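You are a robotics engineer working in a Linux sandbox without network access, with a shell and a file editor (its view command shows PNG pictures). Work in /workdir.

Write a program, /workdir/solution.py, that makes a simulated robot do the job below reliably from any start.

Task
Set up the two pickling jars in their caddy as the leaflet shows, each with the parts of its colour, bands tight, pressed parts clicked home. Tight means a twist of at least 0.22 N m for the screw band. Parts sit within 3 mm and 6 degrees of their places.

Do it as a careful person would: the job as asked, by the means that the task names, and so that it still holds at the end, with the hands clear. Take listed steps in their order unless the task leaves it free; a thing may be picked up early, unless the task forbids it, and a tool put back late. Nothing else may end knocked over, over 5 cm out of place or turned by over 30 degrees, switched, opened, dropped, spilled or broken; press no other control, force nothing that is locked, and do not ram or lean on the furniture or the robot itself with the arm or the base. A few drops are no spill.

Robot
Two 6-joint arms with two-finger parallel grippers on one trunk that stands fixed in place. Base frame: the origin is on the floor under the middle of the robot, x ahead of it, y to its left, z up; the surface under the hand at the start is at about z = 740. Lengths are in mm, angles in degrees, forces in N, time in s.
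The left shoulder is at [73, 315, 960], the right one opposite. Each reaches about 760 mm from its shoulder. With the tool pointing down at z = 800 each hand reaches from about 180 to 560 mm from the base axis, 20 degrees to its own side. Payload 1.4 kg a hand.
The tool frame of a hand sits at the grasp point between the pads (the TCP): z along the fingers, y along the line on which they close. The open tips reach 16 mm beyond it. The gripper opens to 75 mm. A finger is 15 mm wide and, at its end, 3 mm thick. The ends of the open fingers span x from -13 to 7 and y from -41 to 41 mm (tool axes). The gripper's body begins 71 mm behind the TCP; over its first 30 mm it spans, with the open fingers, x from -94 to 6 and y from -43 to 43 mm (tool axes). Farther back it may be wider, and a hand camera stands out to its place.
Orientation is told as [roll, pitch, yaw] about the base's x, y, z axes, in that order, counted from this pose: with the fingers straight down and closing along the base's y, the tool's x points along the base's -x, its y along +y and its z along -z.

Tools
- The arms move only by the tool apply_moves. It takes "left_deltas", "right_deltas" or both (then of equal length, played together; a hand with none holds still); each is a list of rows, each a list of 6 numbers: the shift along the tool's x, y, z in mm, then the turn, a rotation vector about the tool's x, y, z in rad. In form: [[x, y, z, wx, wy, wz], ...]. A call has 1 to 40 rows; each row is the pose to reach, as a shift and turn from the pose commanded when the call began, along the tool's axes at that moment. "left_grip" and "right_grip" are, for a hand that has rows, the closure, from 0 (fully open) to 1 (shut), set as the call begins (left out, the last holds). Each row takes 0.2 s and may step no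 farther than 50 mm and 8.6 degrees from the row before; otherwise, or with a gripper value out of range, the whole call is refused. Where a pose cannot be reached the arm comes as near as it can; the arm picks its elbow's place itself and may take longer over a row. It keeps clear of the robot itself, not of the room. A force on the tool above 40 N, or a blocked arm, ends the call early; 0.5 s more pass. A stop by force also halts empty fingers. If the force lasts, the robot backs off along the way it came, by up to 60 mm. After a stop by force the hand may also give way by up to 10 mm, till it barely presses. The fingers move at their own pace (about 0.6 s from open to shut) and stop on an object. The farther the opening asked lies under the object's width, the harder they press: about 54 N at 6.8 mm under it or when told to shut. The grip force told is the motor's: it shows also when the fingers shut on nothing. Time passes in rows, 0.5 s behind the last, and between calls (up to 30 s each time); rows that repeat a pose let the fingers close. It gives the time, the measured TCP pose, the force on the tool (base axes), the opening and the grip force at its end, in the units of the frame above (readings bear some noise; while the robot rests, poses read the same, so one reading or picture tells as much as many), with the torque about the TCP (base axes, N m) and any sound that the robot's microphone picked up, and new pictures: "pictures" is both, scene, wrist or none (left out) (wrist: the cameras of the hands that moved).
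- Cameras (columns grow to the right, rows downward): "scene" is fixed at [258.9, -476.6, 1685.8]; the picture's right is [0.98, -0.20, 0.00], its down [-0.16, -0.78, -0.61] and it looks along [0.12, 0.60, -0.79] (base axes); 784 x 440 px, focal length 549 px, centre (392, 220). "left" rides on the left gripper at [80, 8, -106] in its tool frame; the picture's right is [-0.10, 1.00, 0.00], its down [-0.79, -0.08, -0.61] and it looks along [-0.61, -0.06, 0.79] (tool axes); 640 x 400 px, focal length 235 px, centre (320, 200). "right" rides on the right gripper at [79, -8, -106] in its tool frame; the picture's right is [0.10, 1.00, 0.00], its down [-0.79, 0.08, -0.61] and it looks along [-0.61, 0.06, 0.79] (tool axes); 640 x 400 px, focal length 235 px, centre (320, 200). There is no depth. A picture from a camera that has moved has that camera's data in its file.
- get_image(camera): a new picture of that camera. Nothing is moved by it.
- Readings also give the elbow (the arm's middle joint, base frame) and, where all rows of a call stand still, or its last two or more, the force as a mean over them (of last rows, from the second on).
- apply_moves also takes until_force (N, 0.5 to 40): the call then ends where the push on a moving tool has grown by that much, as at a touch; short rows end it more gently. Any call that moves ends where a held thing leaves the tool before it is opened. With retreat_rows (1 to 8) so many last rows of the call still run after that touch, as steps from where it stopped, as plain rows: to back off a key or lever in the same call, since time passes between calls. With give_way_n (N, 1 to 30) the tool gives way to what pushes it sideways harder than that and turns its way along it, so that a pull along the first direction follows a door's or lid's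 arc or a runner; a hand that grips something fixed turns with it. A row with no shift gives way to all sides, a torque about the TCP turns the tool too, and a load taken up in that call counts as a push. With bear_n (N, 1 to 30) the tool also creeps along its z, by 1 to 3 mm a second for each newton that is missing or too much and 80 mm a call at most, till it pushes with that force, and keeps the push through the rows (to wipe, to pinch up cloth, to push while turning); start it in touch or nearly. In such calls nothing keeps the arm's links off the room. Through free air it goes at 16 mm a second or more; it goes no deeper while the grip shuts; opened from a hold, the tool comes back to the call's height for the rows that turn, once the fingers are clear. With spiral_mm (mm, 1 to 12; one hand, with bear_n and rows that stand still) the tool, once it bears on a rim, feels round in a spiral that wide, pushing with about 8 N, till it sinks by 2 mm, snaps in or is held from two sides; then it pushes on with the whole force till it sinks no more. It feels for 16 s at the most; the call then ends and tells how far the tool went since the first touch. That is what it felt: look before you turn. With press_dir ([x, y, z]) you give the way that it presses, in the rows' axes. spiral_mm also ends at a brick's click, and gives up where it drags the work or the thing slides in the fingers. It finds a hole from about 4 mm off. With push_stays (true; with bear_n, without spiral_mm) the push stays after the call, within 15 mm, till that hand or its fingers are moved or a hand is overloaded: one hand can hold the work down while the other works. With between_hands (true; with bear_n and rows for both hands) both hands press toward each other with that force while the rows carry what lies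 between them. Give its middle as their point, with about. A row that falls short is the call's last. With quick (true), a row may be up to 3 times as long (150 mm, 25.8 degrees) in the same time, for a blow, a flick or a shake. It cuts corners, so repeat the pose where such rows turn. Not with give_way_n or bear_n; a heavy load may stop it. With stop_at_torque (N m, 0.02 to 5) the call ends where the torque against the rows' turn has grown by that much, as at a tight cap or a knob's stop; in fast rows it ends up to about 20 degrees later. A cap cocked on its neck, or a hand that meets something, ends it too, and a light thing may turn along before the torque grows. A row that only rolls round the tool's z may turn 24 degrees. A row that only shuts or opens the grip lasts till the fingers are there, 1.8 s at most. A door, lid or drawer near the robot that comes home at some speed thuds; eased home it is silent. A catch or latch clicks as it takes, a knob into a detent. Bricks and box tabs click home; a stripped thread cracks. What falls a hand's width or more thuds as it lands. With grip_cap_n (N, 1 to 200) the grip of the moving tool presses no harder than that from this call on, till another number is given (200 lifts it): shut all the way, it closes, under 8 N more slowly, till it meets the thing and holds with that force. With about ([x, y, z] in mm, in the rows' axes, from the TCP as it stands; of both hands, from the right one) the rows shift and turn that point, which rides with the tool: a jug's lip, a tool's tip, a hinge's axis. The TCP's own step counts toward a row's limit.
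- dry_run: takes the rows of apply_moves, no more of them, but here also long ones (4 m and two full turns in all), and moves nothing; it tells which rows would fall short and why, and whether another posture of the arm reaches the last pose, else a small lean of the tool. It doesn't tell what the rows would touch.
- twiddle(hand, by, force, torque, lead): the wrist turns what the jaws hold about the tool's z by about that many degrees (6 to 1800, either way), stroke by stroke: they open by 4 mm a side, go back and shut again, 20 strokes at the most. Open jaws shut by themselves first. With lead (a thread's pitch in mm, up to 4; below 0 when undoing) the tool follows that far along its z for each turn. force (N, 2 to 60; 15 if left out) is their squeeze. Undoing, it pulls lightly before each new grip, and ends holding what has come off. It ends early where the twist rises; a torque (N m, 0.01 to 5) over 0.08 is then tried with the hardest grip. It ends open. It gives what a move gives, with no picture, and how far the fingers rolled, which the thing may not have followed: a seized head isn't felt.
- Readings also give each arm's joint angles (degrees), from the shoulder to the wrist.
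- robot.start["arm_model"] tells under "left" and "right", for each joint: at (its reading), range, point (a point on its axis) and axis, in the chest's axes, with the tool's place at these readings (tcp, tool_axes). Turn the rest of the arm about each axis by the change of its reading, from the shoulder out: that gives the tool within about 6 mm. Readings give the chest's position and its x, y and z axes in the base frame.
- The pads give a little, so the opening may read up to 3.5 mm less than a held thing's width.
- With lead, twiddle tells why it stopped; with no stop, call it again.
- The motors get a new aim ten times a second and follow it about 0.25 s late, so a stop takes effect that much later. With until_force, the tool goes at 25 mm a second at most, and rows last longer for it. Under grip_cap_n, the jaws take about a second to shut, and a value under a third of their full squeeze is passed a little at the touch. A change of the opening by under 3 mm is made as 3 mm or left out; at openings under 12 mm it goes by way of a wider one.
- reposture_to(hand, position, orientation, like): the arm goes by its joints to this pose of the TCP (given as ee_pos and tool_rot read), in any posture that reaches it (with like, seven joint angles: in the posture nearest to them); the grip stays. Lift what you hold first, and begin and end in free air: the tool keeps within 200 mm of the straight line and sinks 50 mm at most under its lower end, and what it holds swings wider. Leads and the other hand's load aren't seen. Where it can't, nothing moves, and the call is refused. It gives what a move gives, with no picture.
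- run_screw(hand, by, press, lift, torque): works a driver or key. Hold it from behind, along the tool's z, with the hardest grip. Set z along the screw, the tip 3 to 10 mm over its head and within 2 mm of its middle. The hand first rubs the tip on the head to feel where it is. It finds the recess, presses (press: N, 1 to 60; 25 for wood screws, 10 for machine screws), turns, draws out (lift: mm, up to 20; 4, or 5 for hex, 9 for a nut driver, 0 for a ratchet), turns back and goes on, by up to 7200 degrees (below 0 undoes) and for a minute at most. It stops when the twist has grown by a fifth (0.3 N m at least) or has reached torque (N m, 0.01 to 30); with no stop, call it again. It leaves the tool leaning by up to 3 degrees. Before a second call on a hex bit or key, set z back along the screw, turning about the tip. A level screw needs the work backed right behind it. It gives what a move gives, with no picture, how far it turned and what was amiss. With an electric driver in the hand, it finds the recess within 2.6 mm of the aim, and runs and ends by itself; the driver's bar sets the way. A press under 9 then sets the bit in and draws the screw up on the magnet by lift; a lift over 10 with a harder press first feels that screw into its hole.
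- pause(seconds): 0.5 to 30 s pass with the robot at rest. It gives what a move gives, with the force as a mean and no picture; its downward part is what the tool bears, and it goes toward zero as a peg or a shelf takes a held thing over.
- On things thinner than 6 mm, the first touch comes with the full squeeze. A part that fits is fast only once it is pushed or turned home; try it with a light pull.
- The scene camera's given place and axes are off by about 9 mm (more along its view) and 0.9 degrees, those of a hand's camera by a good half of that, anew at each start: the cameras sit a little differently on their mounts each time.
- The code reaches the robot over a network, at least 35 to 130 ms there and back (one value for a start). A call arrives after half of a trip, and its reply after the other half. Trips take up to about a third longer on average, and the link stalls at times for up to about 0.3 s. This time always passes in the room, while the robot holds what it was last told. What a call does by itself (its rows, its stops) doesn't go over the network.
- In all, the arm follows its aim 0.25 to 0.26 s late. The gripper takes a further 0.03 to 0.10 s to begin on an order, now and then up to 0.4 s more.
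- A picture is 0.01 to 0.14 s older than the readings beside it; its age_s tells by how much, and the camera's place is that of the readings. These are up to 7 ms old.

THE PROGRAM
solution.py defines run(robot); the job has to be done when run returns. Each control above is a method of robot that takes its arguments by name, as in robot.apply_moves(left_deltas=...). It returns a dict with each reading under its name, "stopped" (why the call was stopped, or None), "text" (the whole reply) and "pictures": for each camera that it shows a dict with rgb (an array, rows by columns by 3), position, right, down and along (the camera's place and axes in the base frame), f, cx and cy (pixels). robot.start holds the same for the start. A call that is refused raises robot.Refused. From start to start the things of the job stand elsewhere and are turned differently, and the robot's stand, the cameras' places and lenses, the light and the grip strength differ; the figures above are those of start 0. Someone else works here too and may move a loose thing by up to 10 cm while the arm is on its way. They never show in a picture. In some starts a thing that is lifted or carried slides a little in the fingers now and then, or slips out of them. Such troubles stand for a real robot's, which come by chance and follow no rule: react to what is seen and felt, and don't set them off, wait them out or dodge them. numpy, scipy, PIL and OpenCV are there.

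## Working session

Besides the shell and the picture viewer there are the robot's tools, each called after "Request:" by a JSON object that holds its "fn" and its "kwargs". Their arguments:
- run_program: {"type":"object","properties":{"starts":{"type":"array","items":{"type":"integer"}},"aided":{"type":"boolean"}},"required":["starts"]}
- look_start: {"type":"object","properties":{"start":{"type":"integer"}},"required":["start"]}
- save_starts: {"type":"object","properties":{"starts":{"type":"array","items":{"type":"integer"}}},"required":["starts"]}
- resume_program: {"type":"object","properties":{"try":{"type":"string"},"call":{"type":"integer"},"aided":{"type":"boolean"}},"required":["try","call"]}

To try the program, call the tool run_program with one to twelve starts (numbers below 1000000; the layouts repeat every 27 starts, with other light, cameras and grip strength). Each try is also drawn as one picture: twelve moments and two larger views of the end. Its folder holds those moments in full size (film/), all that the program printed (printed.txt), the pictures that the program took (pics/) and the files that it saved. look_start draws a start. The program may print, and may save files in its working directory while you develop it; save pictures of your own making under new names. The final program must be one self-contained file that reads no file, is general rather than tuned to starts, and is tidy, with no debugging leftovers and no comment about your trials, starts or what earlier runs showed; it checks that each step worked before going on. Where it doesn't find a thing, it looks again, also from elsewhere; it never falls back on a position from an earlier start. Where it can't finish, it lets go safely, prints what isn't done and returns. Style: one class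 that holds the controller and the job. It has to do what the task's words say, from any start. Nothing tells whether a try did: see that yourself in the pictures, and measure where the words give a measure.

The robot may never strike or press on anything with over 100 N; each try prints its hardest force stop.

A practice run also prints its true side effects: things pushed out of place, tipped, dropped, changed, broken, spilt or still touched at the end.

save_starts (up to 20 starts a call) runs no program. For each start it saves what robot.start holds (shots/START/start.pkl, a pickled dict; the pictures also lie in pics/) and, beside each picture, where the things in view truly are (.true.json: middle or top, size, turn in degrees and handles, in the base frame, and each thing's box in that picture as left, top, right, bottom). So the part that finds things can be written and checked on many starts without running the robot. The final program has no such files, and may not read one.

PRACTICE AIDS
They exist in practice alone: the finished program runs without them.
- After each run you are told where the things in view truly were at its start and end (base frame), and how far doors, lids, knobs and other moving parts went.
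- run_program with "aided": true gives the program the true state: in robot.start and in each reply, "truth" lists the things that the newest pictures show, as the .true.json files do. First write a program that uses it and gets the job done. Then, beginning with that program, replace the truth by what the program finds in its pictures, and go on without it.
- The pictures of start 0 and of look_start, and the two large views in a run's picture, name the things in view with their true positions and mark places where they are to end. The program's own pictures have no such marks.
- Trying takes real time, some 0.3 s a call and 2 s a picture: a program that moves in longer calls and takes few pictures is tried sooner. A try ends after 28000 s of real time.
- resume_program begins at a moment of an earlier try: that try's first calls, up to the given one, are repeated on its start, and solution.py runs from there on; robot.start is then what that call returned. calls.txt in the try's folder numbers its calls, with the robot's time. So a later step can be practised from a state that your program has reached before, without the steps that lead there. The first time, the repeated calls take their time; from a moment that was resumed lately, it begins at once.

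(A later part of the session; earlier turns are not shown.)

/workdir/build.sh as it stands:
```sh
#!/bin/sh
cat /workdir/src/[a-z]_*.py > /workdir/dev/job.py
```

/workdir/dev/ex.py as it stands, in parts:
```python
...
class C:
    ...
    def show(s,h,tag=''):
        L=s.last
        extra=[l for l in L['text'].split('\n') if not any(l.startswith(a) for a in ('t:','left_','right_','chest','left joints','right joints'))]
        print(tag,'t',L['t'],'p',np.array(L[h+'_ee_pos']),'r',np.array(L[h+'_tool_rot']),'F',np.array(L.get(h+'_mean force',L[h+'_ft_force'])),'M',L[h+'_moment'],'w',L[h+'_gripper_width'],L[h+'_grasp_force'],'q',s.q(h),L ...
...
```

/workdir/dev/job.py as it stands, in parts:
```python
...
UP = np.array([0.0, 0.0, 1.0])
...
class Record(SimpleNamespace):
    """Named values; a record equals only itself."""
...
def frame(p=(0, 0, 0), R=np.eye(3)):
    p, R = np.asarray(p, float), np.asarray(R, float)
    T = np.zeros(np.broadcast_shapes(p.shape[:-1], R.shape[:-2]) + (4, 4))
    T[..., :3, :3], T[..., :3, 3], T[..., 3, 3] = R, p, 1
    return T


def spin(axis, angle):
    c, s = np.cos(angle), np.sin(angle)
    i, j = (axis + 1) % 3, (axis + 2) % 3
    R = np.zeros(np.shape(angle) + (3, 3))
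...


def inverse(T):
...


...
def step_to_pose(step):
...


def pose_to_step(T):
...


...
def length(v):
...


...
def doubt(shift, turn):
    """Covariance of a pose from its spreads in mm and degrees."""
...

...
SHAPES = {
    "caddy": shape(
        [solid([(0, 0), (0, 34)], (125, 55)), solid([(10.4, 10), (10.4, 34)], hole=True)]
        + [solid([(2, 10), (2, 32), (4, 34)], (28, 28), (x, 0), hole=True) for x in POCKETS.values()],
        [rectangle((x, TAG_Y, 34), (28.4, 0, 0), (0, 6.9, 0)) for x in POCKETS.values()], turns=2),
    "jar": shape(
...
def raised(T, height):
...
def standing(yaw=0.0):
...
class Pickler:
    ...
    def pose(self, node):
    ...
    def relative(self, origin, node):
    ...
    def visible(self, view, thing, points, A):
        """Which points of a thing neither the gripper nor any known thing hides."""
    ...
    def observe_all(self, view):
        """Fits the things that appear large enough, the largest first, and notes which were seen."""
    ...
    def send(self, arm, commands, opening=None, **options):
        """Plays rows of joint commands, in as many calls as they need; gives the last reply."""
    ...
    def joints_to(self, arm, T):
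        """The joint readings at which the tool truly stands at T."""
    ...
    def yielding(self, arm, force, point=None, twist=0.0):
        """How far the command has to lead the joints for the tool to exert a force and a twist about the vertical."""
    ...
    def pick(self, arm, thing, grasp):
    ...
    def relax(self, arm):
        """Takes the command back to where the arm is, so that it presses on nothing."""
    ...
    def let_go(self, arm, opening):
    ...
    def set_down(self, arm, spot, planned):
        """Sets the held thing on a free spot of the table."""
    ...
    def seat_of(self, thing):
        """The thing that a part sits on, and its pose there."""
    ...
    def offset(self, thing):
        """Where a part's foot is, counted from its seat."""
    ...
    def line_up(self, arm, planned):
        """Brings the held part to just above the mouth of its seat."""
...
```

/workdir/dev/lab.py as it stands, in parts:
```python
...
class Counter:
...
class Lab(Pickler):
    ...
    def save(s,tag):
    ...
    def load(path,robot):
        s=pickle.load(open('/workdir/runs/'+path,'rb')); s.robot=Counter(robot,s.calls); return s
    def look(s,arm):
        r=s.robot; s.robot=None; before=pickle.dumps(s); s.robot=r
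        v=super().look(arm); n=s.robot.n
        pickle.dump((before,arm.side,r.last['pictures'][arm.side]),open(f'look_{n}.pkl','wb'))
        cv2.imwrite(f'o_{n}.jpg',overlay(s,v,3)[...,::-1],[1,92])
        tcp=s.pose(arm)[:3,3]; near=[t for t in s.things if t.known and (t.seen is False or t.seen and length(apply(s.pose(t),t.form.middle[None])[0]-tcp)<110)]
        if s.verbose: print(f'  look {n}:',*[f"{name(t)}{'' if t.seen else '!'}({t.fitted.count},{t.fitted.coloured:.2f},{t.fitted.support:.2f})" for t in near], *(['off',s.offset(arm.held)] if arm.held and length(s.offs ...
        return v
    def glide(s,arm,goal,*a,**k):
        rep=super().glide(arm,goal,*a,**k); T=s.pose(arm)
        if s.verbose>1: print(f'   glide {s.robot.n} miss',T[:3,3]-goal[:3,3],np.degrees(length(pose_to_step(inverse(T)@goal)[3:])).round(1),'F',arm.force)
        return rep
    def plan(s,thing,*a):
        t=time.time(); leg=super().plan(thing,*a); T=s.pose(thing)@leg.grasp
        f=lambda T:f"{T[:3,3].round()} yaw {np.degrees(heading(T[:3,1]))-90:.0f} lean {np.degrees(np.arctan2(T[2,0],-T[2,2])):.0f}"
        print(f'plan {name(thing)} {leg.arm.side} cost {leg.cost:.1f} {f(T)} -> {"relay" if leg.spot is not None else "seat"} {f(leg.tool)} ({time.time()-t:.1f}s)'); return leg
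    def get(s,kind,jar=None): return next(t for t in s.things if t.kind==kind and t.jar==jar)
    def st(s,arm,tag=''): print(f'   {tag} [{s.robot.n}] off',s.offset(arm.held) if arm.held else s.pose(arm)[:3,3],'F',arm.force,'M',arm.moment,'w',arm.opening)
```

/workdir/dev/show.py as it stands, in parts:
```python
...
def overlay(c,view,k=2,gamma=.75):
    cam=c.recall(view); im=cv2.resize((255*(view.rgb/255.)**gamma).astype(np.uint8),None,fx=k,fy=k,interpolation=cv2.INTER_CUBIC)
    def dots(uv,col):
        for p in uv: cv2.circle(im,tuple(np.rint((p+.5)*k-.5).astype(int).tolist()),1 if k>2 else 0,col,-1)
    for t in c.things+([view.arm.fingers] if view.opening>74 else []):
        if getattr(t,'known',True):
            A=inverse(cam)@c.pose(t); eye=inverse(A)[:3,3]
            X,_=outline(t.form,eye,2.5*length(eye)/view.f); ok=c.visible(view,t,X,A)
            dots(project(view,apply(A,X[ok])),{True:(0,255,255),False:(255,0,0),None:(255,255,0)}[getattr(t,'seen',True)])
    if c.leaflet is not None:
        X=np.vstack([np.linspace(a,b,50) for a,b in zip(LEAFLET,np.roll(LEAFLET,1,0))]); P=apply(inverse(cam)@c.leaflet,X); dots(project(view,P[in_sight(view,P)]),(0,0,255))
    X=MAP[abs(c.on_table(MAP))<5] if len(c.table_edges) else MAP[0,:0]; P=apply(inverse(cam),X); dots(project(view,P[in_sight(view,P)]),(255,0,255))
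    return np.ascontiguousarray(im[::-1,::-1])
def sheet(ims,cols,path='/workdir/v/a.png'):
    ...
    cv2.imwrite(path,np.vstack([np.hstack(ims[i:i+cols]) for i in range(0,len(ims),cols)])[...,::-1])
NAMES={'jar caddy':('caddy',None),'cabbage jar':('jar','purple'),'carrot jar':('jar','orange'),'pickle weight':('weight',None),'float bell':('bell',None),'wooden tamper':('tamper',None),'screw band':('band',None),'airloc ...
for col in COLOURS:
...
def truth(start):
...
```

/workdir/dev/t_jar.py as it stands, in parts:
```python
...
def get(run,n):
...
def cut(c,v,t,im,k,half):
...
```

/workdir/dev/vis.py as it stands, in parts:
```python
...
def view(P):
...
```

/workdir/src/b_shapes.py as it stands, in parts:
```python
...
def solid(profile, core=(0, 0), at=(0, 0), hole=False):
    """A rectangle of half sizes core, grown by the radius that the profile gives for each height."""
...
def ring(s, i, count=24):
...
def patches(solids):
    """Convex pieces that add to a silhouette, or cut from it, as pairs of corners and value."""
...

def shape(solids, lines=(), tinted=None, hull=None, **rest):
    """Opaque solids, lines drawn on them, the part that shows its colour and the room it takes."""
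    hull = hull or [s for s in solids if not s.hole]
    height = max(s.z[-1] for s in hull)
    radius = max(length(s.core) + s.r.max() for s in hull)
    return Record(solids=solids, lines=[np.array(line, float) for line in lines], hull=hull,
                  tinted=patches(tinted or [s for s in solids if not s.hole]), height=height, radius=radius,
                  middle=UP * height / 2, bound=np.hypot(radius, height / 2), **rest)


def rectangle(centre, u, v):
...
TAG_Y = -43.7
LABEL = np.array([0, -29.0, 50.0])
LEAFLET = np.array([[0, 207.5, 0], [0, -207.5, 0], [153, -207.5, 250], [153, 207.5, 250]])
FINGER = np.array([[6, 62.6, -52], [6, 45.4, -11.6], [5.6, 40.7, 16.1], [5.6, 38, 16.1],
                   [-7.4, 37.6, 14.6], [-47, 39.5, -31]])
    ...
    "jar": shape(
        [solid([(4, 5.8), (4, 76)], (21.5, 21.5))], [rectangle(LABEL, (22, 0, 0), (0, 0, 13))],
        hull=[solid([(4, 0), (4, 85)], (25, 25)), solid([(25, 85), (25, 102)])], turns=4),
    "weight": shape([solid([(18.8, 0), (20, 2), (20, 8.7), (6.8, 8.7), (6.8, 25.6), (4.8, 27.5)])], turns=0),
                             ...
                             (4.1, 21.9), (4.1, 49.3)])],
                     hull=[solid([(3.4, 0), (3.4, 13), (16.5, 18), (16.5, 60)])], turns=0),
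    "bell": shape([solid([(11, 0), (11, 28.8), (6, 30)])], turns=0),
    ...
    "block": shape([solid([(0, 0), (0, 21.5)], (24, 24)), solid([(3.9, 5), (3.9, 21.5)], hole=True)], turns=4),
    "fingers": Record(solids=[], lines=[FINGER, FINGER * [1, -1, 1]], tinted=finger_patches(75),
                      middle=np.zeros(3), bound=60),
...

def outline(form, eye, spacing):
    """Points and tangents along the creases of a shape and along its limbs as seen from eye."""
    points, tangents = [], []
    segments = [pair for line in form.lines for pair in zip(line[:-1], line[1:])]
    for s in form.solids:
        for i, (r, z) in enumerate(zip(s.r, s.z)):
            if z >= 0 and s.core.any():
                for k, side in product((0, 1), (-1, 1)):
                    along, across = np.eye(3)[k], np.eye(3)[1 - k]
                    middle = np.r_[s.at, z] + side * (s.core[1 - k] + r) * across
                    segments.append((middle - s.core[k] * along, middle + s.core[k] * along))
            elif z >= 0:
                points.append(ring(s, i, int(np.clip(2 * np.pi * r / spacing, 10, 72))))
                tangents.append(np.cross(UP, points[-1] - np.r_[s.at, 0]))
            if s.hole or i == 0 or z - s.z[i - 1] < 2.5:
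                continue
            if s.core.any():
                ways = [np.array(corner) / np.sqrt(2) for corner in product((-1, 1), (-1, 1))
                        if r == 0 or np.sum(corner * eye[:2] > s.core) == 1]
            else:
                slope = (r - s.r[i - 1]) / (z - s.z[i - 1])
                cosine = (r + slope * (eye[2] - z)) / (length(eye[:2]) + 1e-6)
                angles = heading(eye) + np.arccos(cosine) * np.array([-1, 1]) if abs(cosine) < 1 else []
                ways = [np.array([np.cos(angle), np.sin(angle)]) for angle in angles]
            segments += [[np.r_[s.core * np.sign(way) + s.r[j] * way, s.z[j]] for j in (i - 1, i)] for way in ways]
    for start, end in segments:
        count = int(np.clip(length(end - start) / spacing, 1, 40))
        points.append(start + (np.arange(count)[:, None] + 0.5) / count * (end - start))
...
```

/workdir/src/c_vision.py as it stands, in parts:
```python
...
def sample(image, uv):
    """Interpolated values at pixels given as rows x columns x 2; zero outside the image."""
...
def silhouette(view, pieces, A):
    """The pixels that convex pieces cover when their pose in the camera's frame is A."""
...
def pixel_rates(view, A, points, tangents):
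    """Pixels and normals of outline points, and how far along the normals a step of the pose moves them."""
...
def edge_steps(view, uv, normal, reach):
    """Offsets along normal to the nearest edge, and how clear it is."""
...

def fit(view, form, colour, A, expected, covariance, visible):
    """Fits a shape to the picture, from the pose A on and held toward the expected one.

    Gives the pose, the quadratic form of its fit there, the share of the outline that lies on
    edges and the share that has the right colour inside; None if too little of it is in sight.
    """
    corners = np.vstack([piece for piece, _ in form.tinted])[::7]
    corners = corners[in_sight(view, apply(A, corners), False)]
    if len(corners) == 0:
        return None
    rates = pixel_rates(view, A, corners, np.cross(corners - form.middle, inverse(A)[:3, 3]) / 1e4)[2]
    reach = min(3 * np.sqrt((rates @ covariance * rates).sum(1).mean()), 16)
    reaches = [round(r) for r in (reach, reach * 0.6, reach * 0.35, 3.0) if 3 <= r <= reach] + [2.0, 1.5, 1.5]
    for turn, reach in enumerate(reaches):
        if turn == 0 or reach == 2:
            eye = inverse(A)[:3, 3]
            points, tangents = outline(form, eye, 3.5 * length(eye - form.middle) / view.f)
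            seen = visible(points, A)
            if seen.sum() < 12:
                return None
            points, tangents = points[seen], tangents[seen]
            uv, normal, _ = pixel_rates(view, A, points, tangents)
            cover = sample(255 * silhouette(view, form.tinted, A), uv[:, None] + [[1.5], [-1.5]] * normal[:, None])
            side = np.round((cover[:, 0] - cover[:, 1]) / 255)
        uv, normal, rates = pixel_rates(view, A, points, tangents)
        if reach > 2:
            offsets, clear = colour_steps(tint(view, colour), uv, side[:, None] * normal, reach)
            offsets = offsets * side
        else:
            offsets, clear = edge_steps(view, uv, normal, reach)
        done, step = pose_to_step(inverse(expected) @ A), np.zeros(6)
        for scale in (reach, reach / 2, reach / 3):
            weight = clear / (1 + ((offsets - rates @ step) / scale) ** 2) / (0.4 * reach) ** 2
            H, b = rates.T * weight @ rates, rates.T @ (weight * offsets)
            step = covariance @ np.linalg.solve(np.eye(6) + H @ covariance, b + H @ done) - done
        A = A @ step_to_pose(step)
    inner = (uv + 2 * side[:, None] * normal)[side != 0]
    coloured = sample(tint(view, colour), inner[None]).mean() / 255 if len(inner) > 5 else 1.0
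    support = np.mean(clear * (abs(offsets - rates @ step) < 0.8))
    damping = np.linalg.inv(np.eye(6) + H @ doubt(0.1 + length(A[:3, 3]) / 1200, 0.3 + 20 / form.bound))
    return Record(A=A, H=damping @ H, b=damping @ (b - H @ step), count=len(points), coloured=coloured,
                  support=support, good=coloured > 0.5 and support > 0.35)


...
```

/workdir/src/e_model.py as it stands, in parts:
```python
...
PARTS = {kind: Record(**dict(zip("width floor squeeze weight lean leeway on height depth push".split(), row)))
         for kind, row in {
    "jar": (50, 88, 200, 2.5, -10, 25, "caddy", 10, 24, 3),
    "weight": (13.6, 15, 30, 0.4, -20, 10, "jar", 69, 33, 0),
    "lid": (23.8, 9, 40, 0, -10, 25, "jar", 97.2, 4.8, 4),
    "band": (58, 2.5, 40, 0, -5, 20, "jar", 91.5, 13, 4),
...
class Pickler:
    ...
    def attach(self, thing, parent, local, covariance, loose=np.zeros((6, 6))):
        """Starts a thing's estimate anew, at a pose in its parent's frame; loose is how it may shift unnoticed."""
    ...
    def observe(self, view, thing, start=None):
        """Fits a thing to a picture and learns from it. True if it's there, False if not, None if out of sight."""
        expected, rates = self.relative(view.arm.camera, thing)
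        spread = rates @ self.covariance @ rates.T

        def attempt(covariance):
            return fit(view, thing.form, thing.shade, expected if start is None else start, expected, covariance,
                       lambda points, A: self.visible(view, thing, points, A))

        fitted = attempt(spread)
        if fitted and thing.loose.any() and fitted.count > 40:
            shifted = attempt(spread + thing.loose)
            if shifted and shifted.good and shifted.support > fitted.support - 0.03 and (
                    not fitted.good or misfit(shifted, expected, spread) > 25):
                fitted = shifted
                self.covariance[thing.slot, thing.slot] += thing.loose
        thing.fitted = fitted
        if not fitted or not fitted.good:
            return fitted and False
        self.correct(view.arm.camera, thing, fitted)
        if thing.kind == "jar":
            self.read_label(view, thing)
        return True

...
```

View /workdir/v/a.png

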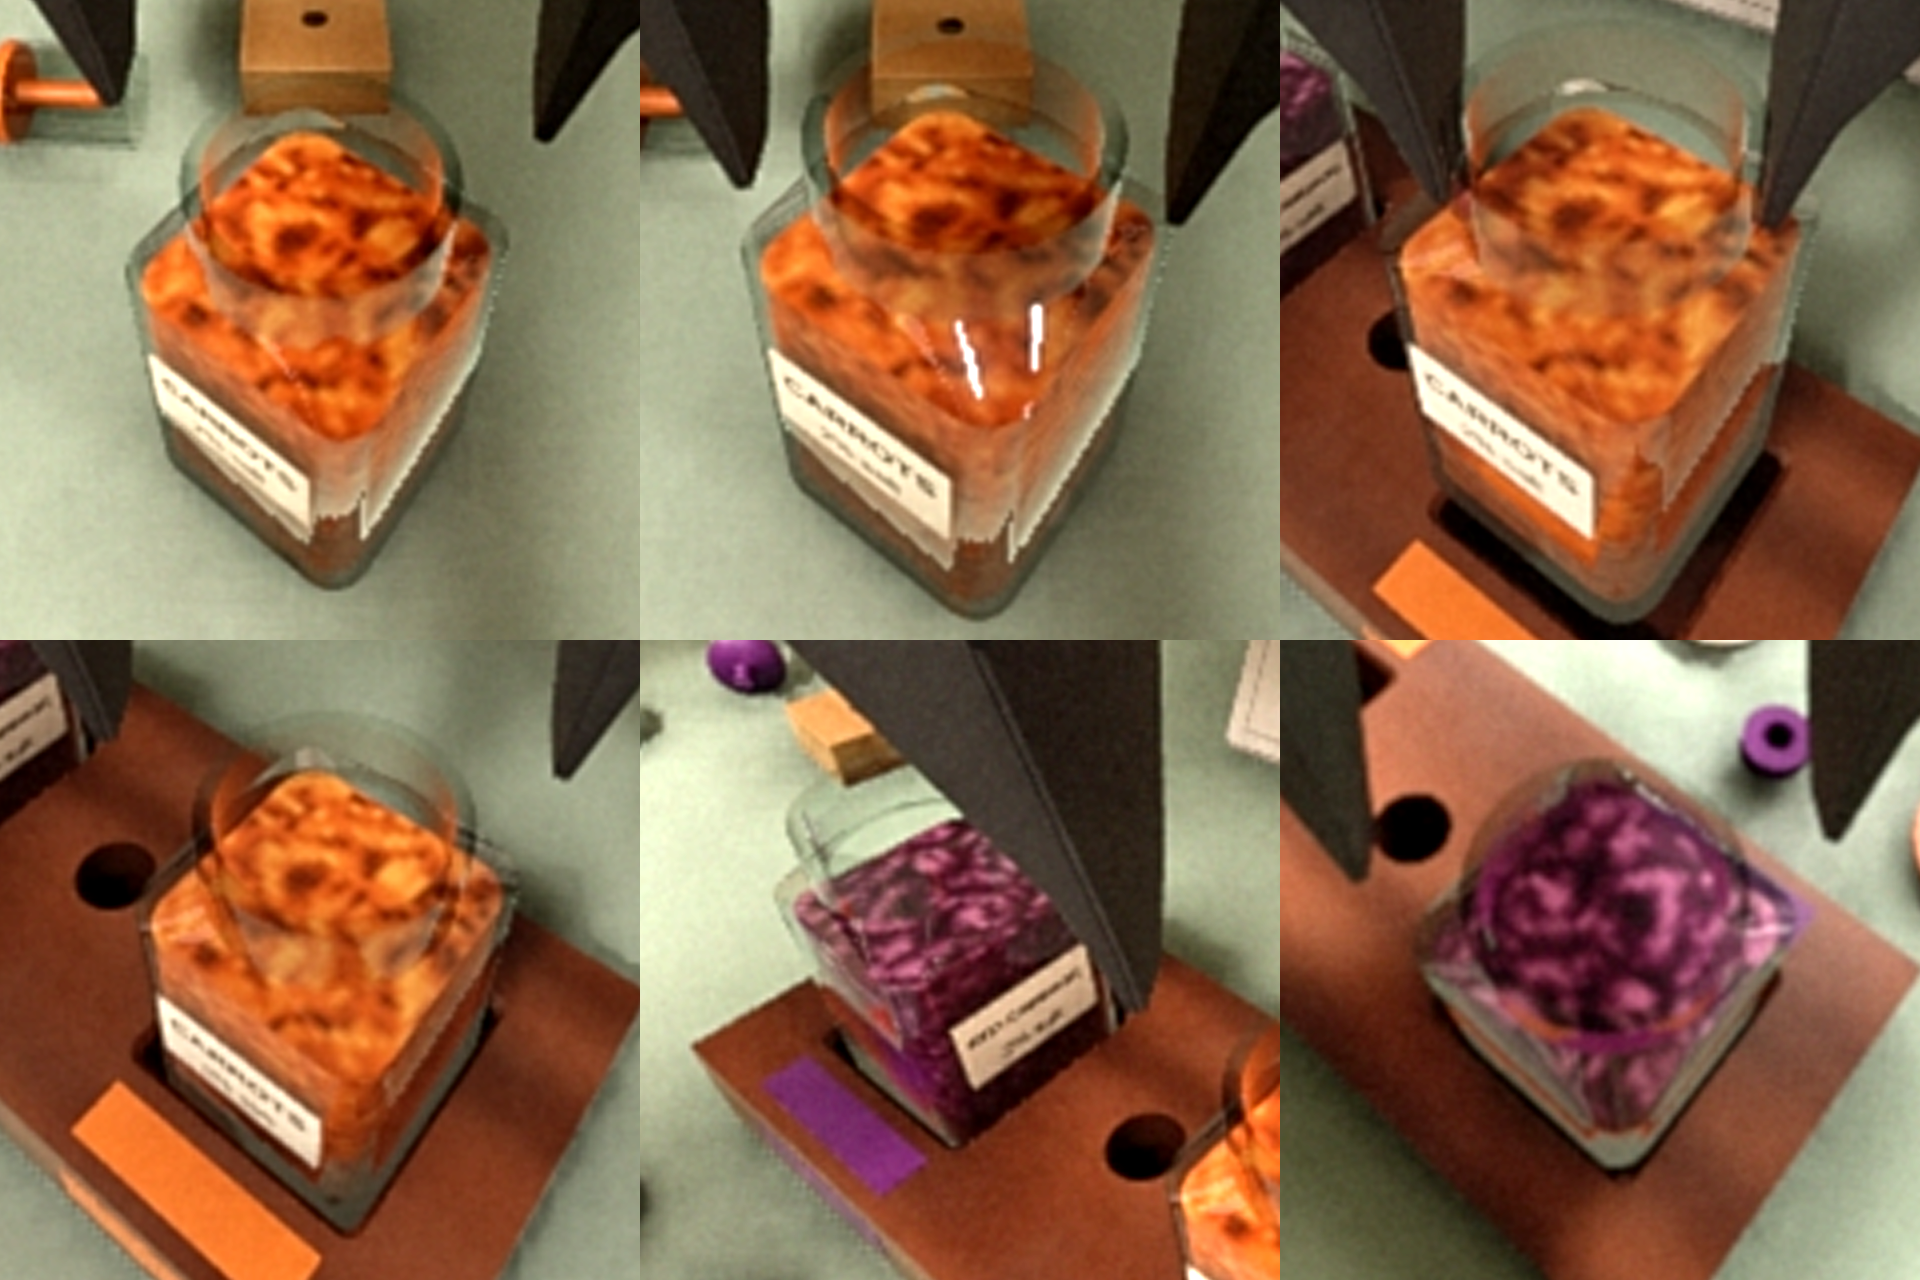

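```bash
cd /workdir; python - <<'E'
p='src/b_shapes.py'; s=open(p).read()
s=s.replace('''def shape(solids, lines=(), tinted=None, hull=None, **rest):
    """Opaque solids, lines drawn on them, the part that shows its colour and the room it takes."""
    hull = hull or [s for s in solids if not s.hole]
''','''def shape(solids, lines=(), tinted=None, glass=(), **rest):
    """Opaque solids, lines drawn on them, the part that shows the thing's colour, and glass round them."""
    hull = glass or [s for s in solids if not s.hole]
''')
s=s.replace('''for line in lines], hull=hull,
''','''for line in lines], glass=glass, hull=hull,
''')
s=s.replace('''        hull=[solid([(4, 0), (4, 85)], (25, 25)), solid([(25, 85), (25, 102)])], turns=4),''','''        glass=[solid([(7, 0), (7, 81)], (22, 22)), solid([(25, 81), (25, 102)])], turns=4),''')
s=s.replace('''hull=[solid([(3.4, 0), (3.4, 13), (16.5, 18), (16.5, 60)])], turns=0),''','''glass=[solid([(3.4, 0), (3.4, 18.3)]), solid([(16.5, 18.3), (16.5, 60)])], turns=0),''')
s=s.replace('''Record(solids=[], lines=[FINGER''','''Record(solids=[], glass=[], lines=[FINGER''')
s=s.replace('''def outline(form, eye, spacing):
    """Points and tangents along the creases of a shape and along its limbs as seen from eye."""
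    points, tangents = [], []
    segments = [pair for line in form.lines for pair in zip(line[:-1], line[1:])]
    for s in form.solids:
''','''def outline(solids, lines, eye, spacing):
    """Points and tangents along lines, along the creases of solids and along their limbs as seen from eye."""
    points, tangents = [], []
    segments = [pair for line in lines for pair in zip(line[:-1], line[1:])]
    for s in solids:
''')
s=s.replace('''            elif z >= 0:
                points.append(ring(s, i, int(np.clip(2 * np.pi * r / spacing, 10, 72))))
                tangents.append(np.cross(UP, points[-1] - np.r_[s.at, 0]))
''','''            if z >= 0 and r > 2:
                points.append(ring(s, i, 4 * int(np.clip(1.6 * r / spacing, 1 if s.core.any() else 3, 18))))
                outward = points[-1][:, :2] - s.at
                tangents.append(np.cross(UP, np.c_[outward - s.core * np.sign(outward), np.zeros(len(outward))]))
''')
s=s.replace('''                ways = [np.array(corner) / np.sqrt(2) for corner in product((-1, 1), (-1, 1))
                        if r == 0 or np.sum(corner * eye[:2] > s.core) == 1]
''','''                sideways = np.array([-eye[1], eye[0]]) / (length(eye[:2]) + 1e-6)
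                ways = [sideways, -sideways] if r else np.array(list(product((-1, 1), (-1, 1))))
''')
open(p,'w').write(s)
p='src/c_vision.py'; s=open(p).read()
s=s.replace('''def fit(view, form''','''def sides(view, pieces, A, points, tangents):
    """For outline points, the sign of the normal that leads into the silhouette; zero off its border."""
    uv, normal, _ = pixel_rates(view, A, points, tangents)
    cover = sample(255 * silhouette(view, pieces, A), uv[:, None] + [[1.5], [-1.5]] * normal[:, None])
    return np.round((cover[:, 0] - cover[:, 1]) / 255)


def edges(view, form, A):
    """Points and tangents of the edges that a shape may show; glass shows its silhouette alone."""
    eye = inverse(A)[:3, 3]
    spacing = 3.5 * length(eye - form.middle) / view.f
    points, tangents = outline(form.solids, form.lines, eye, spacing)
    if form.glass:
        more, along = outline(form.glass, [], eye, spacing)
        border = sides(view, patches(form.glass), A, more, along) != 0
        return np.vstack([points, more[border]]), np.vstack([tangents, along[border]])
    return points, tangents


def fit(view, form''')
s=s.replace('''            eye = inverse(A)[:3, 3]
            points, tangents = outline(form, eye, 3.5 * length(eye - form.middle) / view.f)
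''','''            points, tangents = edges(view, form, A)
''')
s=s.replace('''            uv, normal, _ = pixel_rates(view, A, points, tangents)
            cover = sample(255 * silhouette(view, form.tinted, A), uv[:, None] + [[1.5], [-1.5]] * normal[:, None])
            side = np.round((cover[:, 0] - cover[:, 1]) / 255)
''','''            side = sides(view, form.tinted, A, points, tangents)
''')
s=s.replace("good=coloured > 0.5 and support > 0.35)","good=support > 0.35 + 0.6 * max(0.5 - coloured, 0))")
open(p,'w').write(s)
p='dev/show.py'; s=open(p).read()
s=s.replace("X,_=outline(t.form,eye,2.5*length(eye)/view.f);","X,_=edges(view,t.form,A);")
open(p,'w').write(s)
E
./build.sh; cat > dev/t_jar2.py <<'E'
from t_jar import *
L=[]
for n,col in ((31,'purple'),(34,'purple'),(44,'purple'),(76,'purple'),(124,'purple'),(80,'orange'),(83,'orange'),(88,'orange'),(90,'orange'),(114,'orange'),(124,'orange')):
    c,arm,v=get('011',n); t=c.get('jar',col)
    if col=='purple': t.local=t.local@standing(np.pi/2)
    L.append([c,v,t,c.relative(arm.camera,t)[0]])
P=dict(a=25.5,cr=4,z0=5.8,z1=76,lz=45,lw=22,lh=13,gr=7,gz=81,nr=25)
def form(p): return shape([solid([(p['cr'],p['z0']),(p['cr'],p['z1'])],(p['a']-p['cr'],)*2)],[rectangle((0,-29.1,p['lz']),(p['lw'],0,0),(0,0,p['lh']))],glass=[solid([(p['gr'],0),(p['gr'],p['gz'])],(29-p['gr'],)*2),solid([(p['nr'],p['gz']),(p['nr'],102)])],turns=4)
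def score(p,keep=False):
    f=form(p); S=0
    for l in L:
        c,v,t,A=l; t.form=f
        r=fit(v,f,t.shade,A,A,doubt(.6,.6),lambda X,B:c.visible(v,t,X,B))
        X,T=edges(v,f,r.A); ok=c.visible(v,t,X,r.A); uv,nr,_=pixel_rates(v,r.A,X[ok],T[ok]); o,cl=edge_steps(v,uv,nr,2); S+=np.mean(cl*np.exp(-(o/.7)**2))
        if keep: l[3]=r.A
    return S/len(L)
for it in range(3): score(P,True)
for rnd,st in enumerate((1.5,1,.5)):
    for k in P:
        vals=P[k]+st*np.arange(-3,4)*(.3 if k in('a','nr') else 1); vals=vals[vals>2.1]; sc=[score({**P,k:x}) for x in vals]; P[k]=float(vals[np.argmax(sc)])
        if rnd!=1: print(k,P[k],(np.array(sc)*1000).round())
    print(score(P,True))
ims=[]
for c,v,t,A in [L[i] for i in (0,3,4,5,8,10)]:
    t.local=inverse(c.pose(t.parent))@c.pose(v.arm.camera)@A; ims.append(cut(c,v,t,overlay(c,v,4),4,300))
sheet(ims,3)
E
cd dev; time python t_jar2.py
```

```text
a 25.05 [401. 422. 432. 421. 405. 395. 401.]
cr 4.0 [417. 432. 426. 426. 428.]
z0 10.3 [421. 423. 432. 434. 433. 440.]
z1 76.0 [373. 393. 419. 440. 423. 400. 388.]
lz 45.0 [412. 414. 429. 440. 432. 412. 409.]
lw 22.0 [426. 423. 435. 440. 423. 421. 423.]
lh 13.0 [413. 412. 440. 440. 421. 409. 413.]
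gr 7.0 [384. 409. 438. 440. 422. 419. 426.]
gz 78.0 [455. 456. 445. 440. 437. 430. 432.]
nr 25.0 [449. 449. 448. 456. 450. 448. 434.]
0.45622643538270496
0.47658876803409717
a 25.05 [472. 475. 476. 478. 472. 467. 457.]
cr 4.5 [457. 459. 467. 478. 481. 480. 478.]
z0 10.8 [478. 480. 482. 481. 483. 480. 477.]
z1 76.0 [469. 477. 481. 483. 470. 457. 446.]
lz 45.0 [467. 472. 478. 483. 481. 478. 471.]
lw 21.0 [469. 474. 478. 483. 480. 477. 476.]
lh 12.0 [453. 464. 476. 483. 480. 472. 460.]
gr 6.0 [454. 468. 476. 483. 477. 468. 462.]
gz 76.0 [472. 474. 479. 483. 480. 476. 475.]
nr 25.15 [466. 472. 477. 483. 483. 479. 471.]
0.482557639063746
real	0m51.394s
user	0m51.313s
sys	0m0.244s
```

View /workdir/v/a.png

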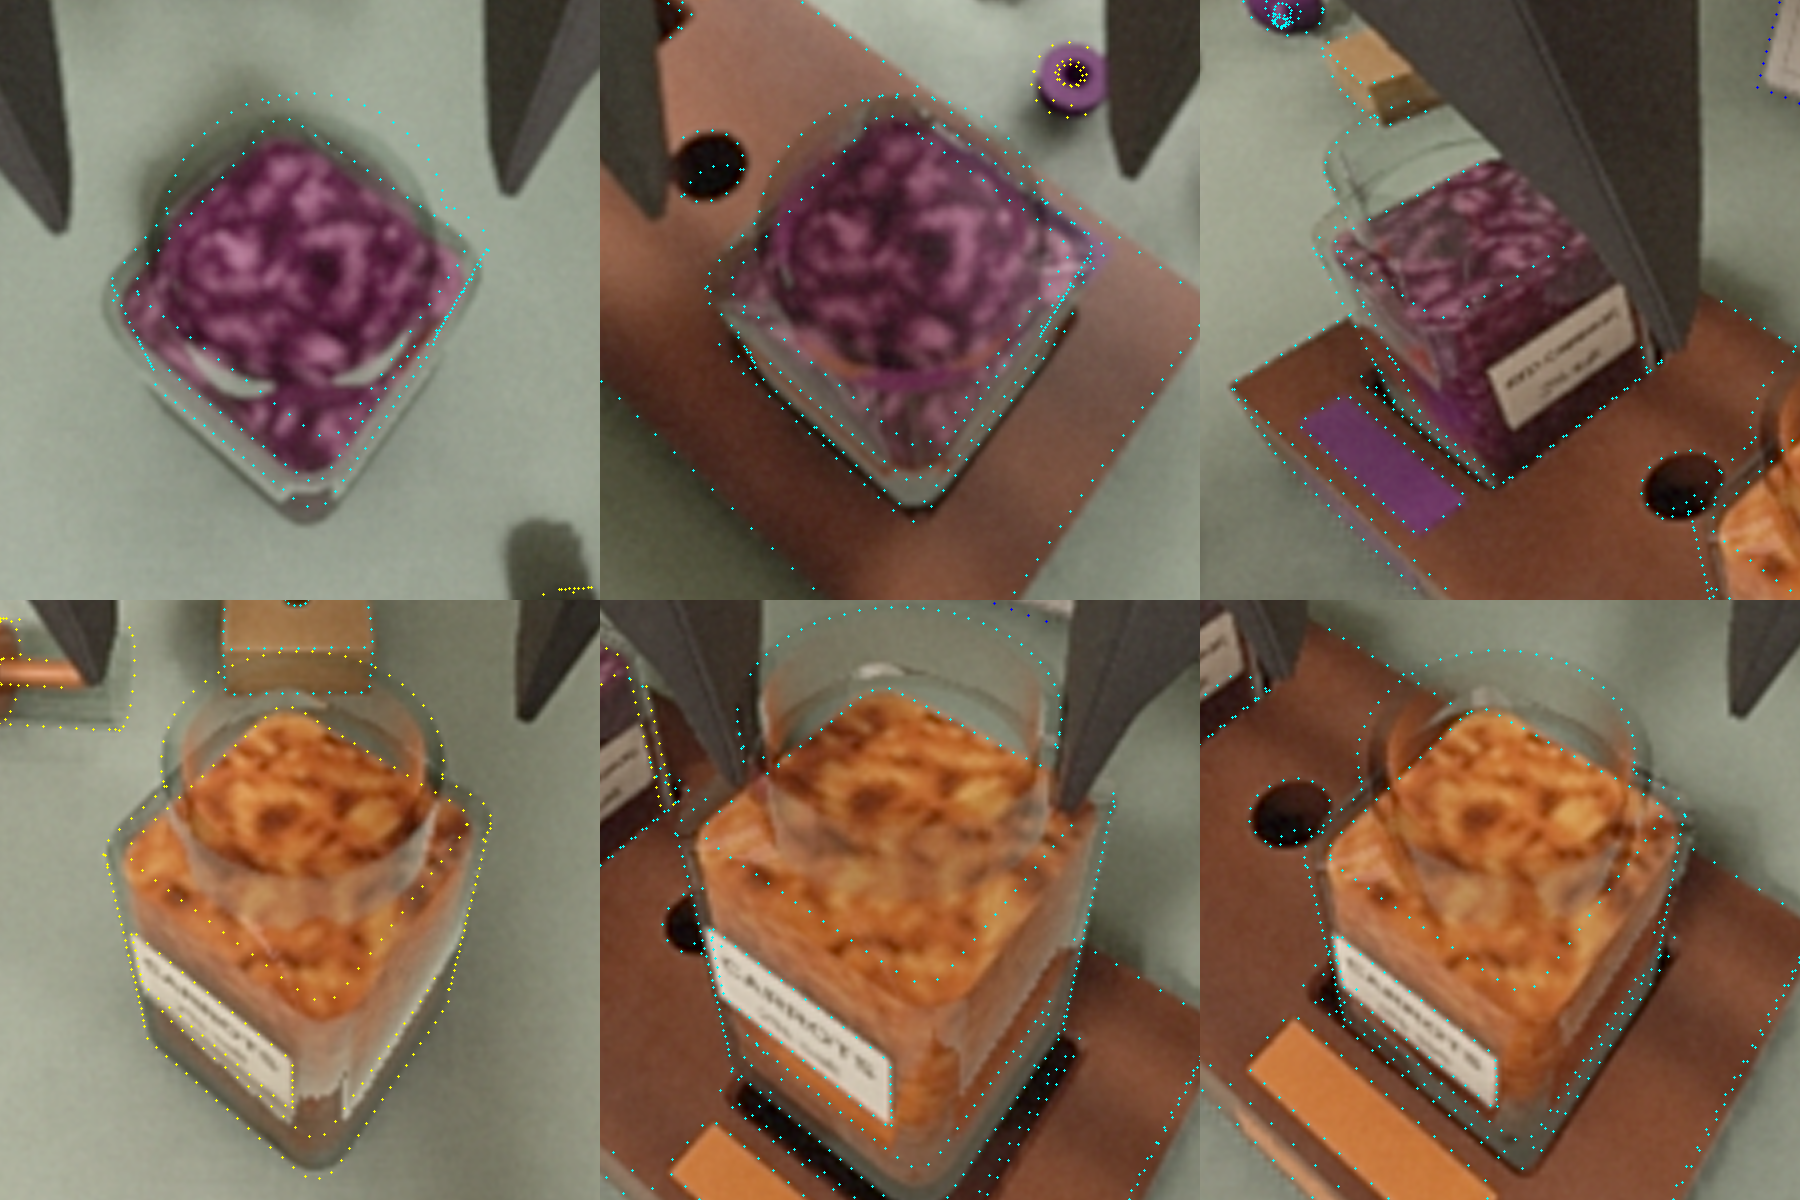

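```bash
cd /workdir/dev; cat > t_jar2.py <<'E'
from t_jar import *
TR=truth(4)
def trupose(c,nm):
    A=[];B=[]
    for t in TR:
        k=NAMES[t['name']]
        if k[0] in('jar','airlock','tamper'): continue
        m=min((c.pose(x)[:2,3] for x in c.things if (x.kind,x.colour)==k),key=lambda m:length(m-t['centre'][:2])); A.append(m@[1,1j]); B.append(np.array(t['centre'][:2])@[1,1j])
    A=np.array(A);B=np.array(B); t=next(t for t in TR if t['name']==nm); p=np.array(t['centre'][:2])@[1,1j]
    w=1/(abs(B-p)+50)**2; w/=w.sum(); a0=w@A;b0=w@B; r=np.sum(w*(A-a0)*np.conj(B-b0)); r/=abs(r); q=a0+(p-b0)*r
    return frame((q.real,q.imag,740),spin(2,np.radians(t['yaw'])+np.angle(r)))
L=[]
for n,col in ((31,'purple'),(34,'purple'),(76,'purple'),(124,'purple'),(80,'orange'),(83,'orange'),(124,'orange')):
    c,arm,v=get('011',n); t=c.get('jar',col); t.known=False; c.observe_all(v); t.known=True
    if t.parent is None: new=trupose(c,{'purple':'cabbage jar','orange':'carrot jar'}[col]); print(n,new[:2,3]-t.local[:2,3]); t.local=new
    else: t.local=c.seat_of(t)[1]@standing(np.pi/2*(col=='purple'))
    L.append([c,v,t,c.relative(arm.camera,t)[0]])
P=dict(z1=69,a=25.5,cr=4.5,z0=5,lz=42,lw=21,lh=12,gr=7,gz=76,nr=25,nz=102)
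def form(p): return shape([solid([(p['cr'],p['z0']),(p['cr'],p['z1'])],(p['a']-p['cr'],)*2)],[rectangle((0,-29.1,p['lz']),(p['lw'],0,0),(0,0,p['lh']))],glass=[solid([(p['gr'],0),(p['gr'],p['gz'])],(29-p['gr'],)*2),solid([(p['nr'],p['gz']),(p['nr'],p['nz'])])],turns=4)
def score(p,refit=False):
    f=form(p); S=0
    for l in L:
        c,v,t,A=l; t.form=f
        if refit: l[3]=A=fit(v,f,t.shade,A,A,doubt(.4,.3),lambda X,B:c.visible(v,t,X,B)).A
        X,T=edges(v,f,A); ok=c.visible(v,t,X,A); uv,nr,_=pixel_rates(v,A,X[ok],T[ok]); o,cl=edge_steps(v,uv,nr,2); S+=np.mean(cl*np.exp(-(o/.8)**2))
    return S/len(L)
for rnd,st in enumerate((1.5,1,1,.5,.5)):
    for k in P:
        vals=P[k]+st*np.arange(-4,5)*(.3 if k in('a','nr') else 1); vals=vals[vals>2.1]; sc=[score({**P,k:x}) for x in vals]; P[k]=float(vals[np.argmax(sc)])
        if rnd==4: print(k,P[k],(np.array(sc)*1000).round())
    print(score(P,rnd>0))
ims=[]
for c,v,t,A in [L[i] for i in (0,2,3,4,5,6)]:
    t.local=inverse(c.pose(t.parent))@c.pose(v.arm.camera)@A; t.seen=True; ims.append(cut(c,v,t,overlay(c,v,4),4,280))
sheet(ims,3)
E
time python t_jar2.py
```

```text
31 [-1.88 -0.85]
34 [-5.98 -1.13]
80 [-0.55  1.18]
83 [-0.66  1.14]
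0.42315618778951275
0.45683745009328663
0.47563335773656135
0.49155428629177683
z1 75.5 [444. 453. 471. 486. 492. 480. 461. 442. 434.]
a 25.5 [443. 460. 474. 487. 492. 487. 477. 462. 448.]
cr 6.5 [482. 482. 485. 488. 492. 490. 486. 485. 476.]
z0 3.5 [490. 490. 492. 491. 489. 489. 487.]
lz 49.0 [446. 457. 472. 485. 492. 486. 470. 455. 444.]
lw 21.0 [475. 481. 486. 491. 492. 484. 477. 474. 472.]
lh 12.0 [443. 455. 471. 485. 492. 486. 471. 457. 448.]
gr 11.5 [473. 480. 485. 488. 492. 487. 476. 468. 457.]
gz 79.0 [464. 475. 485. 488. 492. 484. 475. 462. 456.]
nr 20.949999999999996 [489. 490. 491. 491. 492. 492. 491. 492. 490.]
nz 88.0 [483. 484. 486. 490. 492. 490. 487. 485. 485.]
0.49494853905247155
real	0m25.145s
user	0m26.742s
sys	0m0.232s
```

View /workdir/v/a.png

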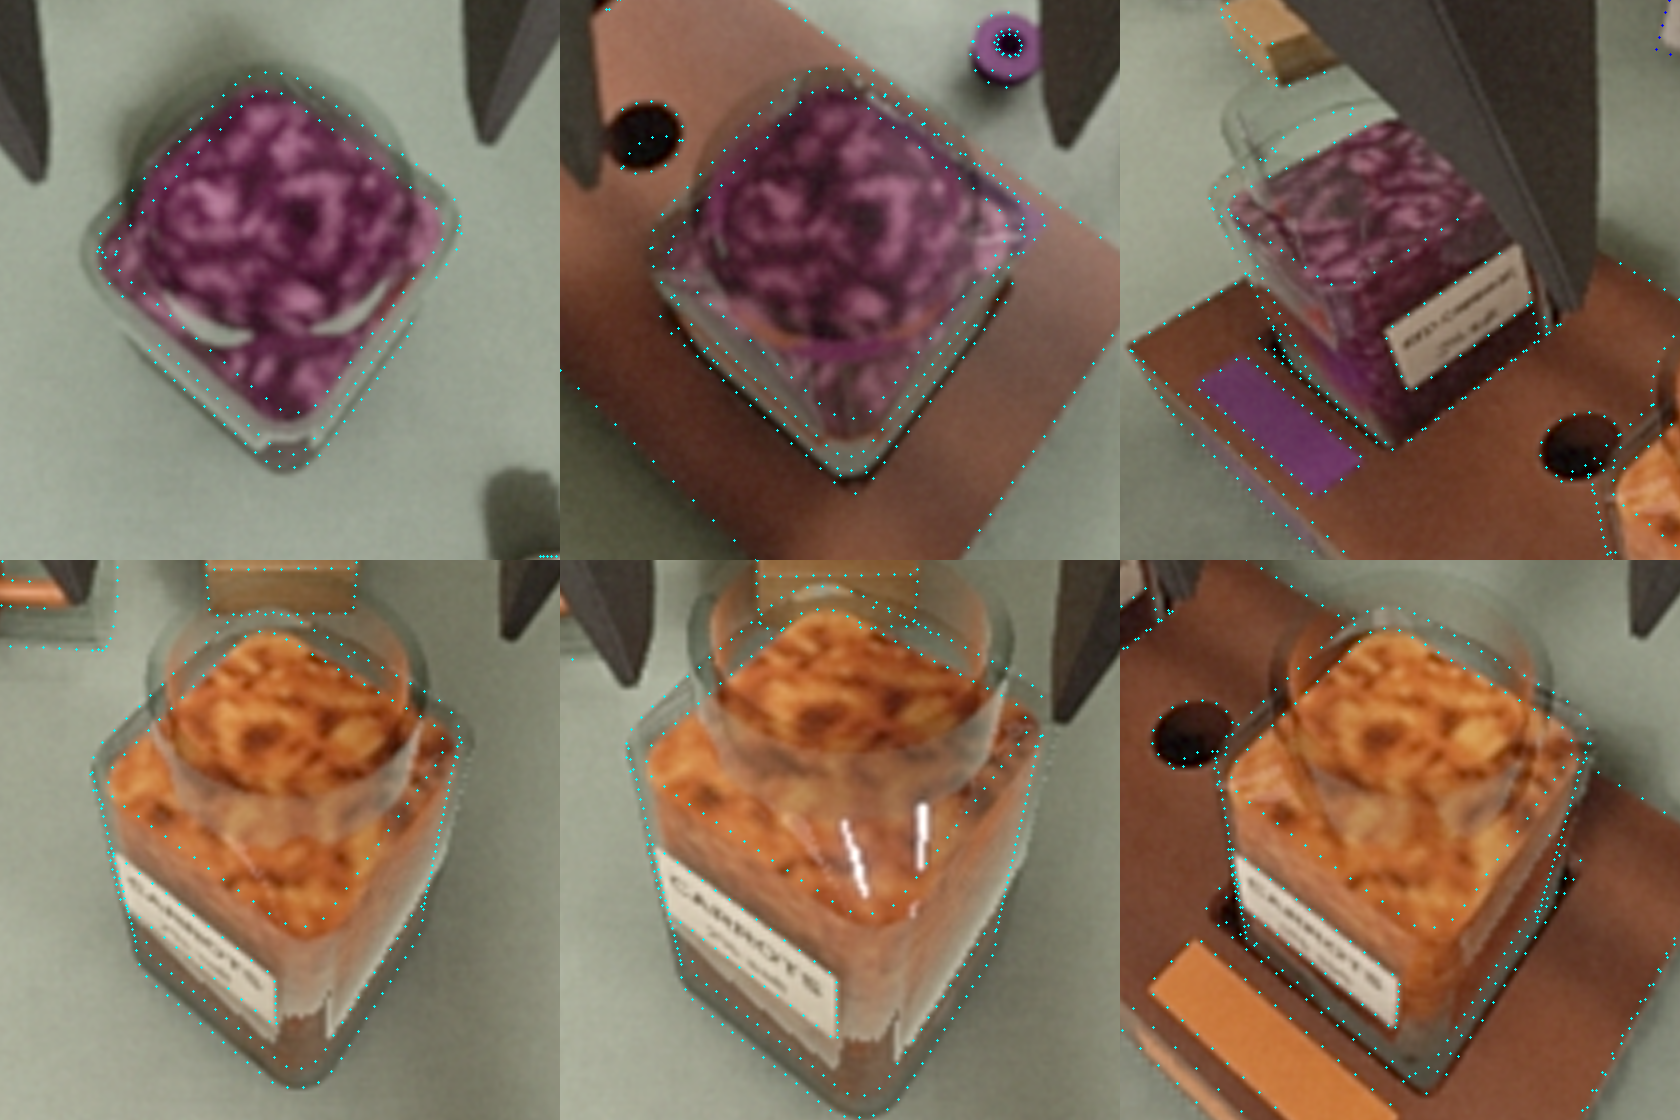

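```bash
cd /workdir; python - <<'E'
p='src/b_shapes.py'; s=open(p).read()
s=s.replace('''[solid([(4, 5.8), (4, 76)], (21.5, 21.5))], [rectangle(LABEL, (22, 0, 0), (0, 0, 13))],''','''[solid([(5.5, 4), (5.5, 75.5)], (20, 20))], [rectangle(LABEL, (21, 0, 0), (0, 0, 12))],''')
s=s.replace("glass=[solid([(7, 0), (7, 81)], (22, 22)), solid([(25, 81), (25, 102)])]","glass=[solid([(8.5, 0), (8.5, 79)], (20.5, 20.5)), solid([(25, 79), (25, 102)])]")
s=s.replace("LABEL = np.array([0, -29.0, 50.0])","LABEL = np.array([0, -29.1, 49.0])")
open(p,'w').write(s)
E
./build.sh; cd dev; python - <<'E'
s=open('t_jar2.py').read().split("P=dict(")[0]
s+='''
rng=np.random.default_rng(0)
for c,v,t,A in L:
    E=[]
    for k in range(14):
        d=np.r_[rng.normal(0,2.5,2),0,0,0,rng.normal(0,.06)]; B=A@step_to_pose(d)
        r=fit(v,t.form,t.shade,B,B,doubt((3,3,.3),(.2,.2,5)),lambda X,B:c.visible(v,t,X,B)); e=pose_to_step(inverse(A)@r.A); E.append(np.r_[e[:2],np.degrees(e[5]),r.support,r.coloured])
    E=np.array(E); print(np.median(E,0),E.std(0),abs(E-np.median(E,0)).max(0)[:3])
'''
open('t_jar3.py','w').write(s)
E
python t_jar3.py
```

```text
31 [-1.88 -0.85]
34 [-5.98 -1.13]
80 [-0.55  1.18]
83 [-0.66  1.14]
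[-4.51 -3.1   2.3   0.39  0.81] [0.04 0.06 0.19 0.01 0.  ] [0.06 0.14 0.36]
[-3.65 -5.47  0.12  0.36  0.72] [0.28 0.09 0.84 0.04 0.03] [0.61 0.17 1.44]
[-3.63 -1.29 -0.05  0.34  0.89] [0.05 0.03 0.22 0.01 0.  ] [0.1  0.06 0.54]
[-0.32 -0.97 -0.05  0.65  0.75] [0.22 0.09 1.11 0.03 0.03] [0.66 0.28 3.22]
[ 0.34  0.99 -0.93  0.61  0.59] [0.05 0.07 0.56 0.02 0.  ] [0.18 0.24 2.16]
[ 0.52  0.64 -1.    0.54  0.6 ] [1.58 0.1  2.   0.07 0.02] [6.15 0.31 7.78]
[ 0.01 -0.3   0.51  0.57  0.76] [0.32 0.9  0.16 0.05 0.04] [0.64 1.92 0.41]
```

```bash
cd /workdir; python - <<'E'
p='src/b_shapes.py'; s=open(p).read()
s=s.replace('''tinted=None, glass=(), **rest):''','''tinted=None, glass=(), clear_above=-1, **rest):''').replace("glass=glass, hull=hull,","glass=glass, hull=hull, clear_above=clear_above,")
s=s.replace("solid([(25, 79), (25, 102)])]","solid([(25, 79), (25, 102)])], clear_above=65")
s=s.replace("Record(solids=[], glass=[], lines","Record(solids=[], glass=[], clear_above=-99, lines")
open(p,'w').write(s)
p='src/c_vision.py'; s=open(p).read()
s=s.replace("side = sides(view, form.tinted, A, points, tangents)\n","side = sides(view, form.tinted, A, points, tangents) * (points[:, 2] > form.clear_above)\n")
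open(p,'w').write(s)
E
./build.sh; cd dev; python t_jar3.py | tail -7
```

```text
[-0.75 -2.65  1.17  0.49  1.  ] [0.08 0.13 0.71 0.02 0.  ] [0.2  0.39 1.85]
[-0.54 -2.67  0.33  0.5   1.  ] [0.08 0.41 0.25 0.01 0.  ] [0.24 1.58 0.56]
[-3.8  -1.95  4.54  0.3   0.86] [0.78 0.47 3.27 0.03 0.03] [1.42 0.7  4.41]
[-0.33 -1.03  0.04  0.64  0.96] [0.02 0.05 0.07 0.01 0.  ] [0.05 0.13 0.22]
[ 0.32  1.06 -0.9   0.61  0.98] [0.03 0.08 0.34 0.02 0.  ] [0.11 0.22 1.32]
[ 0.45  0.54 -0.84  0.55  0.94] [0.04 0.13 0.12 0.01 0.  ] [0.1  0.27 0.2 ]
[-0.05 -0.21  0.94  0.57  1.  ] [0.1  0.04 0.16 0.02 0.  ] [0.32 0.07 0.37]
```

```bash
cd /workdir; sed -i 's/shifted.support > fitted.support - 0.03/shifted.support > fitted.support + 0.02/; s/"jar": (50, 88, 200, 2.5,/"jar": (50, 88, 200, 3.8,/; s/"weight": (13.6, 15, 30, 0.4, -20, 10, "jar", 69, 33, 0)/"weight": (13.6, 15, 30, 0.4, -20, 10, "jar", 75, 27, 0)/' src/e_model.py; ./build.sh
python - <<'E'
p='/workdir/dev/lab.py'; s=open(p).read()
s=s.replace('''s.robot=Counter(robot,s.calls); return s''','''s.robot=Counter(robot,s.calls)
        for t in s.things: t.form=SHAPES[t.kind]
        for a in s.arms: a.fingers.form=SHAPES['fingers']
        return s
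    def fetch(c,kind,col):
        t=c.get(kind,col); sup,local=c.seat_of(t)
        while True:
            leg=c.plan(t,c.pose(sup)@local,sup); arm=leg.arm
            c.pick(arm,t,leg.grasp); c.st(arm,'picked')
            if leg.spot is None: return t,arm,c.line_up(arm,leg.tool)
            c.set_down(arm,leg.spot,leg.tool)
    def shove(c,arm,F,rows=3):
        T=c.pose(arm.held) if arm.held else c.pose(arm)
        goal=c.joints_to(arm,raised(c.pose(arm),-1))+arm.bias+c.yielding(arm,-F*UP,T[:3,3])
        c.send(arm,list(np.linspace(arm.command,goal,rows+1)[1:])+[goal]*3); c.st(arm,f'push {F}')
    def leave(c,arm,more=10):
        t=arm.held; sup,local=c.seat_of(t); c.relax(arm); c.st(arm,'relaxed'); off=c.offset(t); c.let_go(arm,PARTS[t.kind].width+more)
        c.attach(t,sup,local@frame(off*UP),doubt((.7,.7,2),(1.5,1.5,0)),doubt((2,2,4),(3,3,0))); c.glide(arm,raised(c.pose(arm),30)); c.look(arm); print('left at',c.offset(t),np.degrees(np.arccos(c.pose(t)[2,2])).round(1))''')
open(p,'w').write(s)
E
cat > solution.py <<'E'
import sys; sys.path.insert(0,'/workdir/dev')
from lab import *
def run(robot):
    c=Lab.load('011_start4/state_jarorange.pkl',robot); c.verbose=1
    t,arm,over=c.fetch('weight','orange')
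    for h in (20,10,4,0,-3): c.glide(arm,over(h),5); c.st(arm)
    c.shove(arm,3); c.look(arm); c.leave(arm,6); c.save('weight')
    t,arm,over=c.fetch('lid','orange'); c.save('lidlined')
    for h in (3,0): c.glide(arm,over(h),5); c.st(arm)
    for F in (3,6,12): c.shove(arm,F)
    c.leave(arm); c.save('lid')
    t,arm,over=c.fetch('band','orange'); c.save('bandlined')
    for h in (10,6,3): c.glide(arm,over(h),5); c.st(arm)
    for F in (3,5): c.shove(arm,F)
    c.look(arm); c.save('bandon')
E
```

```text
(no output)
```

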